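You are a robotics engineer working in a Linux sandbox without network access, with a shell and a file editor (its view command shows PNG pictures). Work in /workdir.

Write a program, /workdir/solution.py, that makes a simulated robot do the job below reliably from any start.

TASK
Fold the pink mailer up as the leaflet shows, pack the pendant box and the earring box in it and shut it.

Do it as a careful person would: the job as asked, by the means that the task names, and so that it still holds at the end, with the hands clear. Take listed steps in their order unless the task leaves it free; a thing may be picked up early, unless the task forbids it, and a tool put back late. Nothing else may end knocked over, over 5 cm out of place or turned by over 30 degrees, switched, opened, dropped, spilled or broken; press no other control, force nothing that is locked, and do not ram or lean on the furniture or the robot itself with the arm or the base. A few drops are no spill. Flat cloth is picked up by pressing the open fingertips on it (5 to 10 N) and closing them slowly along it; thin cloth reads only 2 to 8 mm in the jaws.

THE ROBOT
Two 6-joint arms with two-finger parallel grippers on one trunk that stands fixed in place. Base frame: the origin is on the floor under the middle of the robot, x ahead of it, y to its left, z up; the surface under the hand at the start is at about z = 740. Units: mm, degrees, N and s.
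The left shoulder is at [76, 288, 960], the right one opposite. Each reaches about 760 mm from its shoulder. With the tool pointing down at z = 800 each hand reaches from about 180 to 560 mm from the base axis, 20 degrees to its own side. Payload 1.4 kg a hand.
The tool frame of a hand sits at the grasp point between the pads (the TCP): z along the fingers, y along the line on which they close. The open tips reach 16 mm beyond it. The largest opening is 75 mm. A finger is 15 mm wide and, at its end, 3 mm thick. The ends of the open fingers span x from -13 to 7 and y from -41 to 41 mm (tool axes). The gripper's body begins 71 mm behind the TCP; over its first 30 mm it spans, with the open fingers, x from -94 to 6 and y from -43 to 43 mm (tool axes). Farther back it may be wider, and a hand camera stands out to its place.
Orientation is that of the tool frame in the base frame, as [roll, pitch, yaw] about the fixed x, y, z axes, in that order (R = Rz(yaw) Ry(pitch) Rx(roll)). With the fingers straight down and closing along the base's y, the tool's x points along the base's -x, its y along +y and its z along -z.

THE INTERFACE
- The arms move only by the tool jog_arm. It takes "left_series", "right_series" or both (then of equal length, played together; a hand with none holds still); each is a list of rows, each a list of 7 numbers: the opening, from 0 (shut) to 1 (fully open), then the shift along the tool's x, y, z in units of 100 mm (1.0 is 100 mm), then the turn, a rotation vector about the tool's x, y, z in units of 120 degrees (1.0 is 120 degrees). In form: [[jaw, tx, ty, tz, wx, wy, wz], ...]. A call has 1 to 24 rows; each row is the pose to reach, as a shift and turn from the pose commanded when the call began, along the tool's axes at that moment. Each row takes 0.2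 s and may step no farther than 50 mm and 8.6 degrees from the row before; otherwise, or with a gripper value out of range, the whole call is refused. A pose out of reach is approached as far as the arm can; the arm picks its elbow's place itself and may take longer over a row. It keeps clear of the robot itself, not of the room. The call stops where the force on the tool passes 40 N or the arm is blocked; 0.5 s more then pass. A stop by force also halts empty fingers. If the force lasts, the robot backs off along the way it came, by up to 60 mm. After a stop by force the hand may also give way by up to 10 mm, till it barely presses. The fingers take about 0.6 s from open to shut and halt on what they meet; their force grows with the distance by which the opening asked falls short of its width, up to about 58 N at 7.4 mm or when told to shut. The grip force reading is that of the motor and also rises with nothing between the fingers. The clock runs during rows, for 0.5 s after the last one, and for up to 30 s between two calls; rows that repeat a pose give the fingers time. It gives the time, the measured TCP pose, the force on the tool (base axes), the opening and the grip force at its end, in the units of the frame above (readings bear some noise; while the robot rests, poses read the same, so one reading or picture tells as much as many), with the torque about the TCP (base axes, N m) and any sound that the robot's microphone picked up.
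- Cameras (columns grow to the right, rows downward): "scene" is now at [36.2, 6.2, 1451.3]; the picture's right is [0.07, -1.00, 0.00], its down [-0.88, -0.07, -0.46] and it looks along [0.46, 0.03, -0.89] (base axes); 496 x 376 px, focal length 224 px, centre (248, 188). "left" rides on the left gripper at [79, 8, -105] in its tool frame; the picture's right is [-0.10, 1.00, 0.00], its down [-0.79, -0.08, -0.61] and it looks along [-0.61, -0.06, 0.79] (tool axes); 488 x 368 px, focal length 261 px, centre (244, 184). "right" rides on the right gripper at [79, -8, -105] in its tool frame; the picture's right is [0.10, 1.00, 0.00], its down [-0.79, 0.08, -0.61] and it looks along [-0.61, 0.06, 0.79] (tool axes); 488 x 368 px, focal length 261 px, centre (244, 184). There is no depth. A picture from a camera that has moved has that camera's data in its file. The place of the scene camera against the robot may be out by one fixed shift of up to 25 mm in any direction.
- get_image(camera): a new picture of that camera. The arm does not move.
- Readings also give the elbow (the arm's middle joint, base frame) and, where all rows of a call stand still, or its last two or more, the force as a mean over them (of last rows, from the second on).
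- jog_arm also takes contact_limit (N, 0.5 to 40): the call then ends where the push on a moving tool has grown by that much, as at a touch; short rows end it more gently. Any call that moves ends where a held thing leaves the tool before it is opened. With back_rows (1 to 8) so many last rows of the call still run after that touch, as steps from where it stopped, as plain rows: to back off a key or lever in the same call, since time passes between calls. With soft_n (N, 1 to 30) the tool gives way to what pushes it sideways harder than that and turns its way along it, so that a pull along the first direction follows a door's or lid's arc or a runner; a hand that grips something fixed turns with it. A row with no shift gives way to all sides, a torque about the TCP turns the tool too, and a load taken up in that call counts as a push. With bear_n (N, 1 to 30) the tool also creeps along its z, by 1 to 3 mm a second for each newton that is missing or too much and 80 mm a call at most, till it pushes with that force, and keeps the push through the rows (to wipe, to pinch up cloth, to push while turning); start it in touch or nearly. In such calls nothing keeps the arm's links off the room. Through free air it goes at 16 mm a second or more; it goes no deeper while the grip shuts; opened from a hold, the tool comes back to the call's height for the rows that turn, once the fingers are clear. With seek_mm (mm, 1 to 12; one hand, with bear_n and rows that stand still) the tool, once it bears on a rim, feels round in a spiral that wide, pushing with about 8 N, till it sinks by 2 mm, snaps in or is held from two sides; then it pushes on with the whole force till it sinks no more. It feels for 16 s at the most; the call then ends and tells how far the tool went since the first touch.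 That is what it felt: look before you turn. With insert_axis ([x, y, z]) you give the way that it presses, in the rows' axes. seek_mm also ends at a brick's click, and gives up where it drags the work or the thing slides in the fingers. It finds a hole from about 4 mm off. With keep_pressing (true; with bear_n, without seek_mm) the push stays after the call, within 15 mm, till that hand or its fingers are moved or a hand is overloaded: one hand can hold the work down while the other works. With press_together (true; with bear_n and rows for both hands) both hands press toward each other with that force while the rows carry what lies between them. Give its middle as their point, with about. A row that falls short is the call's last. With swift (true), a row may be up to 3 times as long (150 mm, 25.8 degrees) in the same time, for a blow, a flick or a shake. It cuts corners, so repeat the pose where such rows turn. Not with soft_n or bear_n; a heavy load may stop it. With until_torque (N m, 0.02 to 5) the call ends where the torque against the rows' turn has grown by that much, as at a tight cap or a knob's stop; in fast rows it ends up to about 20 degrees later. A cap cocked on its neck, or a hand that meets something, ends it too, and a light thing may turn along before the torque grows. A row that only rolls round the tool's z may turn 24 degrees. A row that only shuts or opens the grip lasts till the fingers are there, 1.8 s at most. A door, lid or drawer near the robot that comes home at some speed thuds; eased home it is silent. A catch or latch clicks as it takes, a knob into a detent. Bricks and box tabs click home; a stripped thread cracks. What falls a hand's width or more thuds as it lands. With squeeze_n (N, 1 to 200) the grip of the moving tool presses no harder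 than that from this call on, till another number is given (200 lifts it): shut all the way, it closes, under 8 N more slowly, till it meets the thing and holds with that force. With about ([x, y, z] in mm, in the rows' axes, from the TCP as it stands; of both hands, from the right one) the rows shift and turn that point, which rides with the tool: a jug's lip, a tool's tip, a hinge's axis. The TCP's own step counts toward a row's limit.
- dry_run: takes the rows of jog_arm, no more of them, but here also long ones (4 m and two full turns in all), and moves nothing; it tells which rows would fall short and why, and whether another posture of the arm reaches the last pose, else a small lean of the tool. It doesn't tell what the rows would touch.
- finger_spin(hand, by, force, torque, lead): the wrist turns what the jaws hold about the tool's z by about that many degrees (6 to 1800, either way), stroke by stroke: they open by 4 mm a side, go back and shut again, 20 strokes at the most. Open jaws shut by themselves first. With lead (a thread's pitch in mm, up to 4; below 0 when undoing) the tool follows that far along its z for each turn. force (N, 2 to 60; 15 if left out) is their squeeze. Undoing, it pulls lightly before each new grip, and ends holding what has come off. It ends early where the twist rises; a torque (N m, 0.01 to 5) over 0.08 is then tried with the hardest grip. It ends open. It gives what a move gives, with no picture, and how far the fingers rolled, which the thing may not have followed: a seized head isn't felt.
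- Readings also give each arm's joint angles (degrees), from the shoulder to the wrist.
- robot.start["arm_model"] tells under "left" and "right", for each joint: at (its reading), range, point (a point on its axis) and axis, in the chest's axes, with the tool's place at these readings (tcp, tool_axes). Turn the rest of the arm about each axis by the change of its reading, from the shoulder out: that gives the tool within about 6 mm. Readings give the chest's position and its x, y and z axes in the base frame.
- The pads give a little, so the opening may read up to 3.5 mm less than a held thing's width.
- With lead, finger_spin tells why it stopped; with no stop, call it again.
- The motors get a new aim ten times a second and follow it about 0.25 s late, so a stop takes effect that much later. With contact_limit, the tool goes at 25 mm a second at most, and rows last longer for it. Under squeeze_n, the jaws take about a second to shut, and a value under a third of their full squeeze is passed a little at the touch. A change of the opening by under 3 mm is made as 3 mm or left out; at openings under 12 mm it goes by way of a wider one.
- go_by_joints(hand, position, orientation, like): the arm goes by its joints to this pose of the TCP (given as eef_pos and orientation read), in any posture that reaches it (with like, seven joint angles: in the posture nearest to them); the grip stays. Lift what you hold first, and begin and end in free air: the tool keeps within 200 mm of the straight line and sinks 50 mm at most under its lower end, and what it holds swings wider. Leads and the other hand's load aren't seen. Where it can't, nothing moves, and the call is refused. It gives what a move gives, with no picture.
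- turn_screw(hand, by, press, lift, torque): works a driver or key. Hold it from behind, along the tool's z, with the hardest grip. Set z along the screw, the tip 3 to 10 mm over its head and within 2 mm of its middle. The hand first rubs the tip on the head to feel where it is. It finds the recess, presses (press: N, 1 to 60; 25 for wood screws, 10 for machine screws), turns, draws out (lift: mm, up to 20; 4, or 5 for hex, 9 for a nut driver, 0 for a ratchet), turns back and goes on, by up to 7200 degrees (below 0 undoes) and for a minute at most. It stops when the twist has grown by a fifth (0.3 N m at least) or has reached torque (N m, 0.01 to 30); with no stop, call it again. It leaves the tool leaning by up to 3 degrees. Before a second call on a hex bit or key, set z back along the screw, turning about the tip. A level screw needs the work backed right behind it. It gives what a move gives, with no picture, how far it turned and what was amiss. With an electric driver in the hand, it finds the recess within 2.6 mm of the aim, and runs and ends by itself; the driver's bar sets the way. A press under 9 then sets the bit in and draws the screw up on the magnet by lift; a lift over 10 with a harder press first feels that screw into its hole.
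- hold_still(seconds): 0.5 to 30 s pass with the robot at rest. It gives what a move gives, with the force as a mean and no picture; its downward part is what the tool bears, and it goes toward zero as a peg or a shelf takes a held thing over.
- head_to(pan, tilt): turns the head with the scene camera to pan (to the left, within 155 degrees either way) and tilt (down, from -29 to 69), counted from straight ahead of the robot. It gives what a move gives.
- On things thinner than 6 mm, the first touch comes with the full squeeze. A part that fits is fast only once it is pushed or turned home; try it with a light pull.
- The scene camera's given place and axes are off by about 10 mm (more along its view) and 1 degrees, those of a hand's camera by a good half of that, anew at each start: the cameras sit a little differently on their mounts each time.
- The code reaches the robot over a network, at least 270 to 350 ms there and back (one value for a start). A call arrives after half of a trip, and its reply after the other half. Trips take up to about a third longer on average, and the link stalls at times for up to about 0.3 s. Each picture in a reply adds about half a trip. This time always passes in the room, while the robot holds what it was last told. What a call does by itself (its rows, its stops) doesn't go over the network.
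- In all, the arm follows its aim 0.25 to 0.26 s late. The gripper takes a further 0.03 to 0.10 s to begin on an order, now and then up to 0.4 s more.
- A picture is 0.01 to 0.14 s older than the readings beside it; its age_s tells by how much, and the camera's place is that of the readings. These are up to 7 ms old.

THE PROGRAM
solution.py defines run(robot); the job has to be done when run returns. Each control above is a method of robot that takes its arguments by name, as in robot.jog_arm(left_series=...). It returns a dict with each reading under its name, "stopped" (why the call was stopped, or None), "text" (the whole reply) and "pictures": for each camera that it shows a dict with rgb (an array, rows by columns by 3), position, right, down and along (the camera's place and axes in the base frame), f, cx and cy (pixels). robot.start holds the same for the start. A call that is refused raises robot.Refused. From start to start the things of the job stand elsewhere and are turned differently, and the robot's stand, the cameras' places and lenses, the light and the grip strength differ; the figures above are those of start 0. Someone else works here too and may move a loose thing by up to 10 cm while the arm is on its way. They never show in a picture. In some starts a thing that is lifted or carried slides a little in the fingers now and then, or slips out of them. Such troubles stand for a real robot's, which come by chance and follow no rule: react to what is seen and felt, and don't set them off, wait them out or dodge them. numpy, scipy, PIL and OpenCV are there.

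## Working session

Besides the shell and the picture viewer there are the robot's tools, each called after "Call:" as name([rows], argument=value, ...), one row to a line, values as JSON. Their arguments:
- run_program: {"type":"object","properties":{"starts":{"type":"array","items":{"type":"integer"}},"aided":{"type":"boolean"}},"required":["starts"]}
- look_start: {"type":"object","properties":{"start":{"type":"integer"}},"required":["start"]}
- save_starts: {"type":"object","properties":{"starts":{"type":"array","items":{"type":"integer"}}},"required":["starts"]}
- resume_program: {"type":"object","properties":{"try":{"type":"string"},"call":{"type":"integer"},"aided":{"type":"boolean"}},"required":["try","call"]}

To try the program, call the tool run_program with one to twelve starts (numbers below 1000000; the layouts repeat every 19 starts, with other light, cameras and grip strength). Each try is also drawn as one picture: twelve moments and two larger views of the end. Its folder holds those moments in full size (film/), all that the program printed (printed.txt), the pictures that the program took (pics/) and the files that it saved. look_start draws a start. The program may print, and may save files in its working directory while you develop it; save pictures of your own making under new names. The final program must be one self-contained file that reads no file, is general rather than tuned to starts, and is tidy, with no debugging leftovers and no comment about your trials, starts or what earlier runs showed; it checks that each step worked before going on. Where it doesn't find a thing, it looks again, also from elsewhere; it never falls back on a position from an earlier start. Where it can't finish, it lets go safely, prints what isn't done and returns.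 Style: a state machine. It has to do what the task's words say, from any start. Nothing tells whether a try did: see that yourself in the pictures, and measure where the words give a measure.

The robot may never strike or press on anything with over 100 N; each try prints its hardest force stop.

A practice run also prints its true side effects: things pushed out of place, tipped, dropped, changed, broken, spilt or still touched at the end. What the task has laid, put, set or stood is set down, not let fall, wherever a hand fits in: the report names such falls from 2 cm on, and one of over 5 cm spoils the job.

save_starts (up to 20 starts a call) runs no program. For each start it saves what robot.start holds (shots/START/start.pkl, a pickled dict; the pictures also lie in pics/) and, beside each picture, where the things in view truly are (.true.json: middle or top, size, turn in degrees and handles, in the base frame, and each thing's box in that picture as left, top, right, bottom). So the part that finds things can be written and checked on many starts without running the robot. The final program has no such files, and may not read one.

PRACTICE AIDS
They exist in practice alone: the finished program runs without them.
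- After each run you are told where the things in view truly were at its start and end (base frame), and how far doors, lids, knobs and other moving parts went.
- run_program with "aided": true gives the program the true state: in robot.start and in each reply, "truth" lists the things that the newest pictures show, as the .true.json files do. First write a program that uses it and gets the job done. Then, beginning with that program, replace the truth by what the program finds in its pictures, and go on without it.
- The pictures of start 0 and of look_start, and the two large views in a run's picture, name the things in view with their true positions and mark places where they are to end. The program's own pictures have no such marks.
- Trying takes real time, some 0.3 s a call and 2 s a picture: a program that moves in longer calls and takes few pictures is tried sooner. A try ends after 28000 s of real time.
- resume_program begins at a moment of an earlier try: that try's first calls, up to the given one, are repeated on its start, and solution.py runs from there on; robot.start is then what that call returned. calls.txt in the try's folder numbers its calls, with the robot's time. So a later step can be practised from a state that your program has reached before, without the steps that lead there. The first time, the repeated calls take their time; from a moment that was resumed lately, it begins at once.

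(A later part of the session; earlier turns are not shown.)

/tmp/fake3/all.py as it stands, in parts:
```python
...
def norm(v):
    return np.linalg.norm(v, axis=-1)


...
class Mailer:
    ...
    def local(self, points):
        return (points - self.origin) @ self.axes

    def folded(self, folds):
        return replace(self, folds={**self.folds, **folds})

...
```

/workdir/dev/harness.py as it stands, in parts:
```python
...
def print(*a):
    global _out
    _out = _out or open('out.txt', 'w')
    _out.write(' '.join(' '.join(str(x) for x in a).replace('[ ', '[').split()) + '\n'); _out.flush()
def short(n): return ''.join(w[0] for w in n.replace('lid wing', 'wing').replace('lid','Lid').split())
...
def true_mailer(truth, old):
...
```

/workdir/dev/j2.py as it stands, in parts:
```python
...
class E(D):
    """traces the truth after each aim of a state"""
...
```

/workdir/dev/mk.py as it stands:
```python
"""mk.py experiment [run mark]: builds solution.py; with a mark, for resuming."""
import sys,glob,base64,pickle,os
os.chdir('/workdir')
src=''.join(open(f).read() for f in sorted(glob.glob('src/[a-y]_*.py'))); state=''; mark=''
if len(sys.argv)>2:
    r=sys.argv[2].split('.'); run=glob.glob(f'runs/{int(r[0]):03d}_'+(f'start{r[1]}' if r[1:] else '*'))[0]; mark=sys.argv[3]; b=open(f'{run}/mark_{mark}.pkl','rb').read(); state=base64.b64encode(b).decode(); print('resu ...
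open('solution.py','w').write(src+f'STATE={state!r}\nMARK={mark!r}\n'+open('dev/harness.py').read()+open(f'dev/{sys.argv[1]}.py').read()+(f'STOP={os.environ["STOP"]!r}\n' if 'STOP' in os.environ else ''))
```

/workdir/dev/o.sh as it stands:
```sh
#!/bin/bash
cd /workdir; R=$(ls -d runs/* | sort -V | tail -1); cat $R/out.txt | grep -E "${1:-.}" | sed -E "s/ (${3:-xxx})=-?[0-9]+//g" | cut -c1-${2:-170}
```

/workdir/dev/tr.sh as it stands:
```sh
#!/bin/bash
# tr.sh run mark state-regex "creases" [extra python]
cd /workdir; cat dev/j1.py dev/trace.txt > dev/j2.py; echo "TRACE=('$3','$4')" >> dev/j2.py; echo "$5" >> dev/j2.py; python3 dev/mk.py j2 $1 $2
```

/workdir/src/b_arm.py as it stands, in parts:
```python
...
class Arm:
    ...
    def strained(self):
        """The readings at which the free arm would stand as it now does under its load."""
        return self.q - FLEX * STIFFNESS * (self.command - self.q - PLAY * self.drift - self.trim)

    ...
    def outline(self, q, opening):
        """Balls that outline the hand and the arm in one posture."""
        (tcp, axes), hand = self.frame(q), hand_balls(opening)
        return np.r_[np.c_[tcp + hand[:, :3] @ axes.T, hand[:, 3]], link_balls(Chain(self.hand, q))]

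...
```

View /workdir/v/a.png

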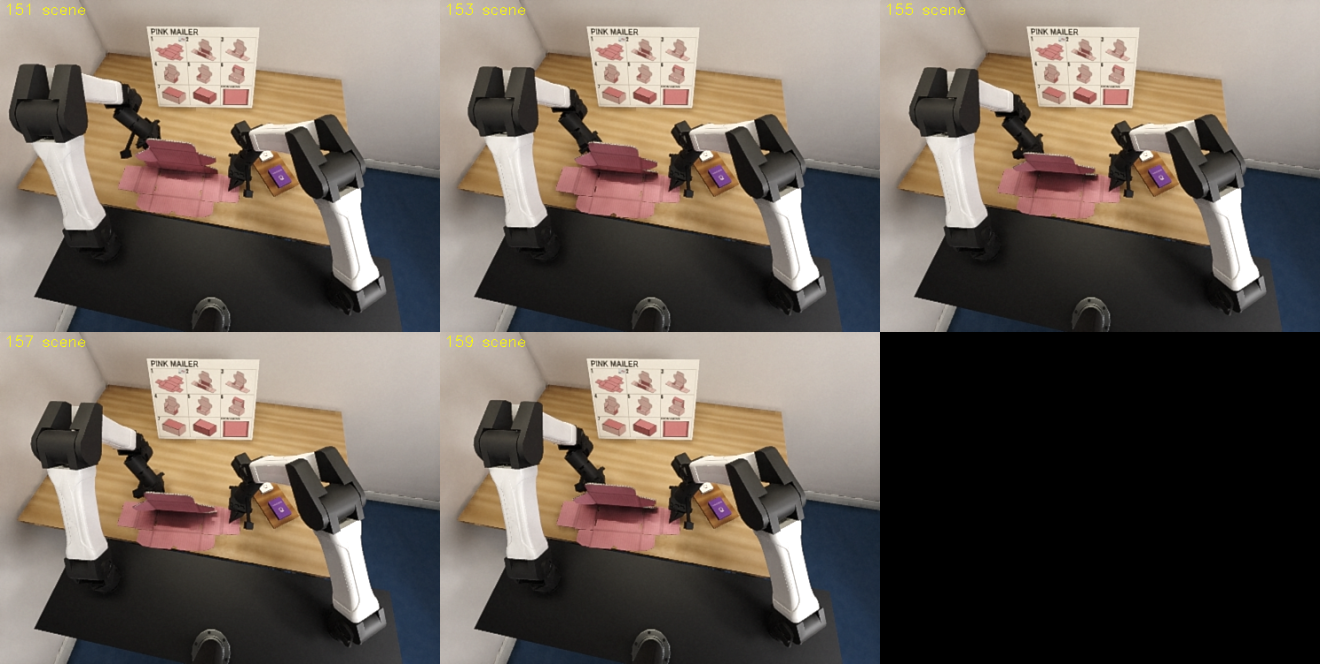

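```bash
cd /workdir; cat dev/trace.txt; cat src/b_arm.py | sed -n 1,216p; cat runs/091*/out.txt | cut -c1-200 | head -40; ls runs/091*/pics | head -40
```

```text
class E(D):
    """traces the truth after each aim of a state"""
    def move(s, step=12, least=1, **aims):
        if not getattr(s, 'trace', None) or len(aims) > 1: return super().move(step, least, **aims)
        (hand, seq), = aims.items()
        for aim in seq: super().move(step, least, **{hand: [aim]}); s.note_truth(hand)
    def grip(s, hand, *a):
        o = super().grip(hand, *a)
        if getattr(s, 'trace', None): s.note_truth(hand)
        return o
    def note_truth(s, hand):
        for cam in CAMS or ('scene', hand): s.robot.get_image(camera=cam)
        t = true_mailer(s.robot.truth.values(), s.mailer)[0]; a = s.arms[hand]
        print('    ~', s.robot.n, hand[0], 'tip', s.where(hand).round(), 'aim', s.now(hand).place.round(), 'jaw %.0f' % a.opening, 'm', (np.array([t.x - s.mailer.x, t.y - s.mailer.y, t.yaw - s.mailer.yaw]) + s.gauge).round(), *[f'{short(k)}={t.folds[k]:.0f}' for k in s.trace])
    def perform(s, state):
        if getattr(s, 'traced', 0): raise SystemError('stop')
        s.traced = bool(re.search(TRACE[0], state.name)); s.trace = s.traced and [k for k in CREASES if short(k) in TRACE[1].split()]
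        super().perform(state)
def run(robot): launch(robot, E, body)
CAMS = ()
# ---------------------------------------------------------------- the arms

JOINT_LOW = np.array([-148.0, -88, 22, -88, 2, -118])
JOINT_HIGH = np.array([173.0, 118, 175, 80, 178, 118])
UPPER_ARM, FOREARM, ELBOW_BEND, WRIST_LINK = 264.0, 252.24, 13.755, 73.95
WRIST = np.array([-44.0, 0, -166.3])             # wrist centre in the tool frame
TIP = np.array([-2.0, 0, 16])                    # midway between the fingertips, in the tool frame
OPEN = 75.0
STIFFNESS = np.radians([80, 80, 80, 10, 10, 10])  # N m per degree of lag
PLAY = np.array([.15, .42, .35, .28, .25, .28])  # lag that friction leaves in each joint
FLEX = np.array([.07, .07, .07, .8, .8, .8])     # degrees per N m that the motors do not read
LINK_MASS = np.array([1.3, .9, .45, .4, .55])
ROOM_SIDE = 660.0                                # the arms keep within this of the robot's middle
PIVOT = np.array([400.0, 0, TABLE])
ERROR_SIZES = np.repeat([2, 2, 6, .6, 12, 1.2, .5], [3, 3, 3, 3, 3, 3, 2])  # usual sizes of an arm's errors


class Chain:
    """Nominal forward kinematics of an arm, for one posture or an array of them."""

    def __init__(self, hand, q):
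        s = SIDE[hand]
        q = np.moveaxis(np.asarray(q, float), -1, 0)
        out = heading(-s * q[0])
        across = np.cross(EZ, out)

        def link(angle):
            return out * sin(angle)[..., None] + EZ * cos(angle)[..., None]

        self.root = np.array([60, 300.0 * s, 960]) + 0 * out
        self.shoulder = self.root + 20 * out
        self.elbow = self.shoulder + UPPER_ARM * link(q[1])
        self.knuckle = self.elbow + FOREARM * link(q[1] + q[2] - ELBOW_BEND)
        last = link(q[1] + q[2] + q[3])
        self.wrist = self.knuckle + WRIST_LINK * last
        self.swing = np.cross(last, across)
        swing, roll = (s * (q[4] - 90))[..., None], (-s * q[5])[..., None]
        y, z = across * cos(swing) - last * sin(swing), last * cos(swing) + across * sin(swing)
        self.axes = np.stack([y * sin(roll) - self.swing * cos(roll), y * cos(roll) + self.swing * sin(roll), z], -1)
        self.tcp = self.wrist - self.axes @ WRIST
        self.joint_axes = np.stack([-s * EZ + 0 * out, across, across, across, s * self.swing, -s * z], -2)
        self.joint_places = np.stack([self.root, self.shoulder, self.elbow, self.knuckle, self.wrist, self.wrist], -2)

    def torques(self, point, force):
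        """Joint torques with which `point` pushes with `force`."""
        lever = (point[..., None, :] - self.joint_places) / 1000
        return dot(np.cross(self.joint_axes, lever), np.asarray(force, float)[..., None, :])

    def weight(self):
        """Joint torques that the arm's own weight exerts."""
        z = self.axes[..., 2]
        centres = [(self.shoulder + self.elbow) / 2, (self.elbow + self.knuckle) / 2, (self.knuckle + self.wrist) / 2,
                   self.wrist + 30 * z, self.wrist + 90 * z + 10 * self.axes[..., 0]]
        return sum(self.torques(c, -9.81 * m * EZ) * (np.arange(6) <= k + 1)
                   for k, (c, m) in enumerate(zip(centres, LINK_MASS)))


def inverse(hand, tcp, axes):
    """Nominal joint angles for TCP poses. Out of reach, the elbow comes out below its range."""
    s = SIDE[hand]
    wrist = tcp + axes @ WRIST - [60, 300.0 * s, 960]
    azimuth = atan2(wrist[..., 1], wrist[..., 0])
    out = heading(azimuth)
    across, z = np.cross(EZ, out), axes[..., 2]
    last = z - across * dot(z, across)[..., None]
    last = last / norm(last)[..., None]
    swing = atan2(dot(z, across), dot(z, last))
    y = across * cos(swing)[..., None] - last * sin(swing)[..., None]
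    roll = atan2(dot(axes[..., 0], y), dot(axes[..., 1], y))
    knuckle = wrist - WRIST_LINK * last - 20 * out
    a, b = dot(knuckle, out), knuckle[..., 2]
    c = (a * a + b * b - UPPER_ARM ** 2 - FOREARM ** 2) / (2 * UPPER_ARM * FOREARM)
    bend = np.degrees(np.arccos(np.clip(c, -1, 1))) - 100 * np.maximum(c - 1, 0)
    shoulder = atan2(a, b) - atan2(FOREARM * sin(bend), UPPER_ARM + FOREARM * cos(bend))
    elbow = bend + ELBOW_BEND
    pitch = wrap(atan2(dot(last, out), last[..., 2]) - shoulder - elbow)
    return np.stack([-s * azimuth, shoulder, elbow, pitch, 90 + s * swing, -s * roll], -1)


def joint_margin(q):
    return np.minimum(q - JOINT_LOW, JOINT_HIGH - q).min(-1)


def hand_distance(points, opening):
    """Distances of points, given in the tool frame, from the fingers and from the rest of the hand."""
    x, y, z = points[..., 0], np.abs(points[..., 1]), points[..., 2]
    depth, gap = 16 - z, y - opening / 2
    fingers = np.maximum.reduce([-depth, depth - 90, x - 6, (-6.5 - depth - x) * .707, -gap,
                                 (gap - 1.5 - .29 * depth) * .96])
    body = np.maximum.reduce([z + 71, -101 - z, x - 6, -94 - x, y - max(45, opening / 2 + 27)])
    neck = np.maximum.reduce([z + 101, -190 - z, np.hypot(x + 44, y) - 32])
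    camera = np.sqrt((x - np.clip(x, -14, 81)) ** 2 + y ** 2 + (z + 108) ** 2) - 5 - 18 * (x > 55)
    return fingers, np.minimum.reduce([body, neck, camera])


def hand_balls(opening):
    """Balls that outline a hand, in the tool frame."""
    points = [sheet(vec(-94, -max(45, opening / 2 + 27), z), 100 * EX, 2 * max(45, opening / 2 + 27) * EY, 25)
              for z in (-71, -101)]
    for s, depth in itertools.product((1, -1), (0, 20, 40, 60, 85)):
        y = s * (opening / 2 + 1.5 + .29 * depth)
        points.append(line([5.5, y, 16 - depth], [-6.5 - depth, y, 16 - depth], 25))
    return np.r_[balls(np.concatenate(points)), [[81, 0, -108, 23], [30, 0, -108, 6], [-44, 0, -130, 32]]]


def link_balls(chain):
    """Balls that outline an arm from its shoulder to its wrist."""
    places = [chain.wrist, chain.wrist - 55 * chain.swing, chain.knuckle]
    places += [chain.knuckle + (chain.elbow - chain.knuckle) * t for t in (.2, .4, .6, .8, 1)]
    places += [chain.elbow + (chain.shoulder - chain.elbow) * t for t in (.25, .5)]
    places = np.stack(places, -2)
    return np.concatenate([places, np.full(places.shape[:-1] + (1,), 38.0)], -1)


class Arm:
    """One arm: what its motors read, what it was last told, and how its true pose differs.

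    `errors` holds the joints' offsets (0:6), the shift and turn of the camera on its mount (6:12),
    those of the whole arm (12:18), and how much more than FLEX the big and small joints sag (18:20).
    """

    def __init__(self, hand, start):
        self.hand, self.errors = hand, np.zeros(20)
        self.read(start)
        chain, (place, axes) = Chain(hand, self.q), given_pose(start["pictures"][hand])
        self.mount = chain.axes.T @ (place - chain.tcp), chain.axes.T @ axes
        self.jaw, self.drift = min(self.opening, OPEN), np.zeros(6)
        self.load, self.squeeze = 0.0, None  # the radius of what the fingers carry, and how hard they hold it
        self.halt()

    def read(self, reply):
        axes = Rotation.from_euler("xyz", reply[self.hand + "_orientation"], degrees=True).as_matrix()
        self.q = inverse(self.hand, np.array(reply[self.hand + "_eef_pos"], float), axes)
        self.opening = reply[self.hand + "_opening"]

    def halt(self):
        """After a stop, the robot's command is where the arm stands."""
        self.command, self.target = self.q.copy(), self.q.copy()
        self.trim, self.push = np.zeros(6), np.zeros(6)

    def resume(self):
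        """In free air, a lag that friction does not explain shows that the robot has changed its command."""
        expected = self.q + PLAY * self.drift
        changed = (np.abs(self.command - expected - self.trim) > 2 * PLAY + .25).any()
        if changed:
            self.command, self.trim = expected, np.zeros(6)
        return changed

    def sag(self, q, errors):
        return errors[:6] + FLEX * (1 + np.repeat(errors[18:], 3)) * Chain(self.hand, q).weight()

    def frame(self, q, errors=None):
        """True place and axes of the tool at the readings q."""
        errors = self.errors if errors is None else errors
        chain, tilt = Chain(self.hand, q + self.sag(q, errors)), turn(errors[15:18])
        return PIVOT + (chain.tcp - PIVOT) @ tilt.T + errors[12:15], tilt @ chain.axes

    def tip(self, q=None):
        tcp, axes = self.frame(self.q if q is None else q)
        return tcp + axes @ TIP, axes

    def strained(self):
        """The readings at which the free arm would stand as it now does under its load."""
        return self.q - FLEX * STIFFNESS * (self.command - self.q - PLAY * self.drift - self.trim)

    def camera(self, q, errors=None):
        errors = self.errors if errors is None else errors
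        tcp, axes = self.frame(q, errors)
        return tcp + axes @ (self.mount[0] + errors[6:9]), axes @ turn(errors[9:12]) @ self.mount[1]

    def posture(self, tip, axes):
        """The readings at which the fingertips truly have this pose."""
        tilt = turn(self.errors[15:18])
        q = inverse(self.hand, PIVOT + (tip - axes @ TIP - PIVOT - self.errors[12:15]) @ tilt, tilt.T @ axes)
        return q - self.sag(q - self.errors[:6], self.errors)

    def outline(self, q, opening):
        """Balls that outline the hand and the arm in one posture."""
        (tcp, axes), hand = self.frame(q), hand_balls(opening)
        return np.r_[np.c_[tcp + hand[:, :3] @ axes.T, hand[:, 3]], link_balls(Chain(self.hand, q))]

    def blockers(self, q, opening):
        """Sets of balls whose hulls cover the arm in a picture: the fingers, the hand's body, its camera, the links."""
        (tcp, axes), chain, parts = self.frame(q), Chain(self.hand, q), []
        for s in (1, -1):
            parts.append([(x, s * (opening / 2 + y), 16 - depth, 2) for depth in (0, 87) for x in (7, -7 - depth)
                          for y in (0, 2 + .3 * depth)])
        parts += [[(x, y, z, 3) for x in (6, -94) for y in (-62, 62) for z in (-71, -101)],
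                  [(-14, 0, -108, 8), (60, 0, -108, 8)], [(70, 0, -108, 27), (85, 0, -108, 27)]]
        parts = [np.c_[tcp + np.array(part)[:, :3] @ axes.T, np.array(part)[:, 3]] for part in parts]
        joints = [tcp + axes @ [-44, 0, -115], chain.wrist, chain.knuckle, chain.elbow, chain.shoulder]
        return parts + [balls(line(a, b, 50), r) for a, b, r in zip(joints, joints[1:], (38, 45, 50, 60))]

    def clearance(self, postures, opening, obstacles):
        """For each posture, how far the fingers and the rest of the arm keep from the obstacle balls."""
        (tcp, axes), links = self.frame(postures), link_balls(Chain(self.hand, postures))
        tcp, axes, links, points, radii = map(np.float32, (tcp, axes, links, obstacles[:, :3], obstacles[:, 3]))
        found = []
        for batch in np.array_split(np.arange(len(tcp)), min(len(tcp), len(tcp) * len(points) // 40000 + 1)):
            fingers, rest = hand_distance((points - tcp[batch, None]) @ axes[batch], float(opening))
            centres = links[batch, :, :3]
            squares = (dot(centres, centres)[..., None] - 2 * centres @ points.T).min(1) + dot(points, points)
            rest = np.minimum(rest, np.sqrt(np.abs(squares)) - links[0, 0, 3])
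            found.append([(fingers - radii).min(1), (rest - radii).min(1)])
        return np.concatenate(found, 1, dtype=float)

    def headroom(self, postures, opening):
        """For each posture, how far the fingers and the rest of the arm keep from the table and the room's sides."""
        (tcp, axes), hand = self.frame(postures), hand_balls(opening)
        links = link_balls(Chain(self.hand, postures))
        centres = np.concatenate([tcp[:, None] + hand[:, :3] @ axes.transpose(0, 2, 1), links[..., :3]], 1)
        room = np.minimum(centres[..., 2] - TABLE, ROOM_SIDE - np.abs(centres[..., 1])) - np.r_[hand[:, 3], links[0, :, 3]]
        tips = np.r_[hand[:, 2] > -40, np.zeros(links.shape[1], bool)]
        return room[:, tips].min(1), room[:, ~tips].min(1)


5 push the back wall up [call 126 t 333 cpu 0]
~ 128 r tip [-14. -35. 5.] aim [-13. -35. 4.] jaw 0 m [2. 1. -0.] bw=38 L=1 tf=0 lw=22 rw=0
~ 130 r tip [-14. -37. 4.] aim [-13. -35. 4.] jaw 0 m [2. 1. -0.] bw=38 L=1 tf=0 lw=22 rw=0
~ 132 r tip [-11. -34. 32.] aim [-13. -35. 29.] jaw 0 m [2. 1. -0.] bw=38 L=1 tf=0 lw=22 rw=0
plan l cost [14 4 8 3 1 0 0 1 2 1] lean 36 to 60 cam -156
plan r cost [4] lean 24 to -60 cam -178
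~ 137 r tip [ -4. -179. 7.] aim [ -4. -178. 8.] jaw 0 m [0. -0. -0.] bw=38 L=1 tf=0 lw=22 rw=0
pin at [ 0. -180.]
~ 139 r tip [ -4. -180. 4.] aim [ -4. -178. 5.] jaw 0 m [0. -0. -0.] bw=38 L=1 tf=0 lw=22 rw=0
~ 141 r tip [ -5. -177. 6.] aim [ -4. -178. 5.] jaw 0 m [0. -0. -0.] bw=38 L=1 tf=0 lw=22 rw=0
~ 145 l tip [173. 68. 42.] aim [173. 68. 42.] jaw 0 m [0. -1. 0.] bw=38 L=1 tf=0 lw=22 rw=0
~ 147 l tip [134. 66. 85.] aim [138. 68. 85.] jaw 0 m [0. -1. 0.] bw=52 L=1 tf=0 lw=22 rw=0
~ 149 l tip [101. 61. 93.] aim [101. 61. 91.] jaw 0 m [0. -1. 0.] bw=70 L=2 tf=0 lw=23 rw=0
~ 151 l tip [61. 45. 78.] aim [61. 44. 78.] jaw 0 m [0. -1. 0.] bw=92 L=3 tf=0 lw=22 rw=0
~ 153 l tip [40. 35. 70.] aim [41. 32. 53.] jaw 0 m [-3. -3. 0.] bw=103 L=-9 tf=-3 lw=22 rw=0
~ 155 l tip [28. 32. 57.] aim [27. 26. 41.] jaw 0 m [-4. -2. 1.] bw=115 L=-15 tf=-4 lw=22 rw=0
~ 157 l tip [7. 30. 43.] aim [15. 26. 39.] jaw 0 m [-4. -3. 1.] bw=137 L=-38 tf=-4 lw=22 rw=0
~ 159 l tip [25. 28. 50.] aim [27. 26. 41.] jaw 0 m [-7. -3. 1.] bw=118 L=-22 tf=-4 lw=22 rw=0
~ 161 l tip [44. 25. 49.] aim [39. 26. 49.] jaw 0 m [-7. -3. 2.] bw=100 L=-16 tf=-1 lw=22 rw=0
~ 163 l tip [58. 42. 72.] aim [57. 42. 74.] jaw 0 m [-7. -3. 2.] bw=91 L=-14 tf=-1 lw=22 rw=0
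~ 165 l tip [106. 54. 85.] aim [107. 54. 86.] jaw 0 m [-7. -3. 2.] bw=76 L=-14 tf=-1 lw=21 rw=0
STOPPED
END cpu 4 wall 38 calls 165
161_left.json
161_left.png
163_scene.json
163_scene.png
165_scene.json
165_scene.png
167_scene.json
167_scene.png
170_right.json
170_right.png
172_scene.json
172_scene.png
174_scene.json
174_scene.png
176_scene.json
176_scene.png
178_left.json
178_left.png
180_scene.json
180_scene.png
182_scene.json
182_scene.png
184_scene.json
184_scene.png
186_scene.json
186_scene.png
188_scene.json
188_scene.png
190_scene.json
190_scene.png
192_scene.json
192_scene.png
194_scene.json
194_scene.png
196_scene.json
196_scene.png
198_scene.json
198_scene.png
200_scene.json
200_scene.png
```

```bash
cd /workdir; cat > dev/trace2.txt <<'E'
_nt = E.note_truth
def note_truth(s, hand):
    _nt(s, hand)
    t = true_mailer(s.robot.truth.values(), s.mailer)[0]; m = s.mailer.folded(t.folds)
    for h, a in s.arms.items():
        out = []
        for name in ('lid', 'tuck flap', 'left lid wing', 'right lid wing'):
            pts = m.outline([name])[:, :3]; b = a.outline(a.strained(), a.opening)
            d = norm(pts[:, None] - b[:, :3]) - b[:, 3]; i, k = np.unravel_index(d.argmin(), d.shape)
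            if d.min() < 25: out.append(f'{short(name)}: {d.min():.0f} ball {k - len(b)} at {m.local(b[k, :3]).round()} pt {m.local(pts[i]).round()}')
        if out: print('        ', h[0], ' | '.join(out))
E.note_truth = note_truth
E
dev/tr.sh 084_start13 5 "push the back" "bw L tf" "CAMS=('scene',)
$(cat dev/trace2.txt)"
```

```text
Traceback (most recent call last):
  File "/workdir/dev/mk.py", line 6, in <module>
    r=sys.argv[2].split('.'); run=glob.glob(f'runs/{int(r[0]):03d}_'+(f'start{r[1]}' if r[1:] else '*'))[0]; mark=sys.argv[3]; b=open(f'{run}/mark_{mark}.pkl','rb').read(); state=base64.b64encode(b).decode(); print('resume',os.path.basename(run),'call',pickle.loads(b)['_n'])
                                                    ~~~^^^^^^
ValueError: invalid literal for int() with base 10: '084_start13'
```

```bash
cd /workdir; dev/tr.sh 84.13 5 "push the back" "bw L tf" "CAMS=('scene',)
$(cat dev/trace2.txt)"
```

```text
resume 084_start13 call 126
```

Call:
resume_program(try="084_start13", call=126, aided=true)

```text
start 13: the program ran to its end; ended at 397 s after 39 calls; force stops 0; side effects: mailer right inner is still touched; mailer flap is still touched; picture: runs/092_start13/film.png
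truly, at the start (base frame, mm): pink mailer middle [338.0, 166.0, 741.0], turned -113.0 degrees; pendant box middle [403.0, -161.0, 757.0], turned 126.0 degrees; pink mailer inside top [342.0, 164.0, 743.0], turned -113.0 degrees; earring box middle [487.0, -99.0, 757.0], turned 126.0 degrees; pink mailer front wall middle [260.0, 200.0, 741.0], turned to 0.0 degrees (shut 90.0, open 0.0); pink mailer left outer wall middle [386.0, 276.0, 741.0], turned to -0.0 degrees (shut 90.0, open 0.0); pink mailer left front ear middle [304.0, 299.0, 741.0], turned to -0.0 degrees (shut 90.0, open 0.0); pink mailer back wall middle [417.0, 132.0, 741.0], turned to -0.0 degrees (shut 90.0, open 0.0); pink mailer left wall top middle [400.0, 308.0, 741.0], turned to 0.0 degrees (shut 90.0, open 0.0); pink mailer left back ear middle [459.0, 232.0, 741.0], turned to 0.0 degrees (shut 90.0, open 0.0); pink mailer right front ear middle [218.0, 100.0, 741.0], turned to -0.0 degrees (shut 90.0, open 0.0); pink mailer right outer wall middle [291.0, 56.0, 741.0], turned to -0.0 degrees (shut 90.0, open 0.0); pink mailer left inner wall middle [414.0, 339.0, 741.0], turned to 0.0 degrees (shut 90.0, open 0.0); pink mailer right back ear middle [372.0, 33.0, 741.0], turned to 0.0 degrees (shut 90.0, open 0.0); pink mailer right wall top middle [277.0, 24.0, 741.0], turned to 0.0 degrees (shut 90.0, open 0.0); pink mailer lid middle [494.0, 98.0, 741.0], turned to -0.0 degrees (shut 90.0, open 0.0)
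truly, at the end (base frame, mm): pink mailer middle [309.0, 193.0, 742.0], turned -84.0 degrees; pendant box middle [403.0, -161.0, 757.0], turned 126.0 degrees; pink mailer inside top [313.0, 193.0, 743.0], turned -84.0 degrees; earring box middle [487.0, -99.0, 757.0], turned 126.0 degrees; pink mailer right inner wall middle [328.0, 5.0, 741.0], turned to 0.7 degrees (shut 90.0, open 0.0); pink mailer right wall top middle [325.0, 39.0, 741.0], turned to -0.3 degrees (shut 90.0, open 0.0); pink mailer left lid wing middle [384.0, 300.0, 853.0], turned to 21.5 degrees (shut 90.0, open 0.0); pink mailer lid middle [402.0, 203.0, 849.0], turned to -13.7 degrees (shut 90.0, open 0.0); pink mailer right outer wall middle [321.0, 74.0, 742.0], turned to -0.4 degrees (shut 90.0, open 0.0); pink mailer left back ear middle [359.0, 307.0, 771.0], turned to -1.2 degrees (shut 90.0, open 0.0); pink mailer tuck flap middle [439.0, 207.0, 920.0], turned to -1.2 degrees (shut 90.0, open 0.0); pink mailer right back ear middle [381.0, 91.0, 771.0], turned to -1.2 degrees (shut 90.0, open 0.0); pink mailer back wall middle [370.0, 199.0, 772.0], turned to 76.1 degrees (shut 90.0, open 0.0); pink mailer right front ear middle [236.0, 76.0, 743.0], turned to 1.4 degrees (shut 90.0, open 0.0); pink mailer right lid wing middle [412.0, 103.0, 850.0], turned to 0.1 degrees (shut 90.0, open 0.0); pink mailer left outer wall middle [297.0, 312.0, 742.0], turned to 0.2 degrees (shut 90.0, open 0.0)
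truly, parts that move: pink mailer front wall turns from 90 (shut) to 0 (open) degrees: 0 at the start, 0 to 0.1 on the way, 0.1 at the end; pink mailer left outer wall turns from 90 (shut) to 0 (open) degrees: -0 at the start, -1 to 0.2 on the way, 0.2 at the end; pink mailer left front ear turns from 90 (shut) to 0 (open) degrees: -0 at the start, -0 to -0 on the way, 0 at the end; pink mailer back wall turns from 90 (shut) to 0 (open) degrees: -0 at the start, -0 to 136.7 on the way, 76.1 at the end; pink mailer left wall top turns from 90 (shut) to 0 (open) degrees: 0 at the start, 0 to 0 on the way, -0 at the end; pink mailer left back ear turns from 90 (shut) to 0 (open) degrees: 0 at the start, -2.1 to 0.2 on the way, -1.2 at the end; pink mailer right front ear turns from 90 (shut) to 0 (open) degrees: -0 at the start, -0 to 2 on the way, 1.4 at the end; pink mailer right outer wall turns from 90 (shut) to 0 (open) degrees: -0 at the start, -0.5 to 2.4 on the way, -0.4 at the end
```

```bash
cd /workdir; dev/o.sh . 250 | tail -42
```

```text
5 push the back wall up [call 126 t 333 cpu 0]
~ 128 r tip [-14. -35. 5.] aim [-13. -35. 4.] jaw 0 m [2. 1. -0.] bw=38 L=1 tf=0
~ 130 r tip [-14. -36. 4.] aim [-13. -35. 4.] jaw 0 m [2. 1. -0.] bw=38 L=1 tf=0
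~ 132 r tip [-12. -34. 31.] aim [-13. -35. 29.] jaw 0 m [2. 1. -0.] bw=38 L=1 tf=0
plan l cost [14 4 8 3 1 0 0 1 2 1] lean 36 to 60 cam -156
plan r cost [4] lean 24 to -60 cam -178
~ 137 r tip [ -4. -178. 8.] aim [ -4. -178. 8.] jaw 0 m [1. -0. -0.] bw=38 L=1 tf=0
pin at [ 0. -180.]
~ 139 r tip [ -5. -179. 4.] aim [ -4. -178. 5.] jaw 0 m [1. -0. -0.] bw=38 L=1 tf=0
~ 141 r tip [ -6. -176. 6.] aim [ -4. -178. 5.] jaw 0 m [1. -0. -0.] bw=38 L=1 tf=0
~ 145 l tip [173. 68. 43.] aim [173. 68. 42.] jaw 0 m [0. -1. 0.] bw=38 L=1 tf=0
l L: 23 ball -26 at [165. 96. 74.] pt [156. 77. 83.] | lw: 10 ball -18 at [163. 131. 105.] pt [154. 128. 106.]
~ 147 l tip [135. 66. 85.] aim [138. 68. 85.] jaw 0 m [0. -1. 0.] bw=52 L=1 tf=0
l L: 5 ball -29 at [131. 79. 103.] pt [135. 77. 104.] | lw: 3 ball -22 at [133. 112. 129.] pt [133. 115. 128.]
~ 149 l tip [101. 62. 92.] aim [101. 61. 91.] jaw 0 m [0. -1. 0.] bw=70 L=2 tf=0
l L: 3 ball -47 at [88. 78. 100.] pt [87. 77. 97.] | lw: 2 ball -40 at [74. 117. 108.] pt [74. 115. 108.]
~ 151 l tip [61. 45. 78.] aim [61. 44. 78.] jaw 0 m [0. -1. 0.] bw=92 L=3 tf=0
l L: 6 ball -47 at [53. 61. 92.] pt [49. 64. 91.] | lw: 6 ball -44 at [54. 77. 106.] pt [48. 77. 107.]
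~ 153 l tip [41. 35. 70.] aim [41. 32. 53.] jaw 0 m [-1. -3. 0.] bw=105 L=-10 tf=-4
l L: 5 ball -31 at [38. 30. 75.] pt [36. 26. 76.] | tf: -20 ball -13 at [25. 60. 216.] pt [27. 60. 214.] | lw: 9 ball -40 at [40. 76. 118.] pt [32. 77. 121.]
~ 155 l tip [28. 30. 56.] aim [27. 26. 41.] jaw 0 m [-2. -2. 0.] bw=120 L=-19 tf=-4
l L: 4 ball -49 at [21. 29. 59.] pt [23. 31. 56.] | tf: -19 ball -13 at [-3. 70. 196.] pt [ 0. 73. 196.] | lw: 14 ball -40 at [29. 75. 101.] pt [15. 77. 99.]
~ 157 l tip [7. 28. 44.] aim [15. 26. 39.] jaw 0 m [-4. -3. 1.] bw=137 L=-38 tf=-4
l L: 4 ball -48 at [10. 31. 41.] pt [8. 31. 45.] | tf: -13 ball -13 at [-20. 68. 185.] pt [-11. 73. 185.] | lw: 10 ball -40 at [10. 72. 89.] pt [1. 77. 87.]
~ 159 l tip [26. 27. 52.] aim [27. 26. 41.] jaw 0 m [-7. -4. 2.] bw=116 L=-20 tf=-4
l L: 4 ball -47 at [22. 41. 69.] pt [25. 39. 71.] | tf: -6 ball -13 at [-2. 66. 193.] pt [14. 73. 192.] | lw: 9 ball -40 at [28. 71. 97.] pt [22. 77. 93.]
~ 161 l tip [45. 25. 49.] aim [39. 26. 49.] jaw 0 m [-7. -3. 2.] bw=100 L=-16 tf=-1
l L: -2 ball -12 at [54. 79. 165.] pt [53. 77. 161.] | tf: 1 ball -12 at [54. 79. 165.] pt [54. 73. 168.] | lw: -3 ball -12 at [54. 79. 165.] pt [54. 77. 162.]
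~ 163 l tip [58. 42. 72.] aim [57. 42. 74.] jaw 0 m [-7. -3. 2.] bw=91 L=-14 tf=-1
l L: 4 ball -84 at [72. 55. 169.] pt [76. 54. 167.] | tf: 5 ball -84 at [72. 55. 169.] pt [76. 57. 167.] | lw: 2 ball -80 at [47. 127. 121.] pt [45. 128. 121.]
~ 165 l tip [106. 55. 84.] aim [107. 54. 86.] jaw 0 m [-7. -3. 2.] bw=76 L=-14 tf=-1
l L: 5 ball -22 at [111. 73. 145.] pt [111. 77. 143.] | tf: 10 ball -89 at [139. 71. 176.] pt [132. 73. 182.] | lw: 5 ball -22 at [111. 73. 145.] pt [111. 77. 143.]
STOPPED
END cpu 5 wall 37 calls 165
```

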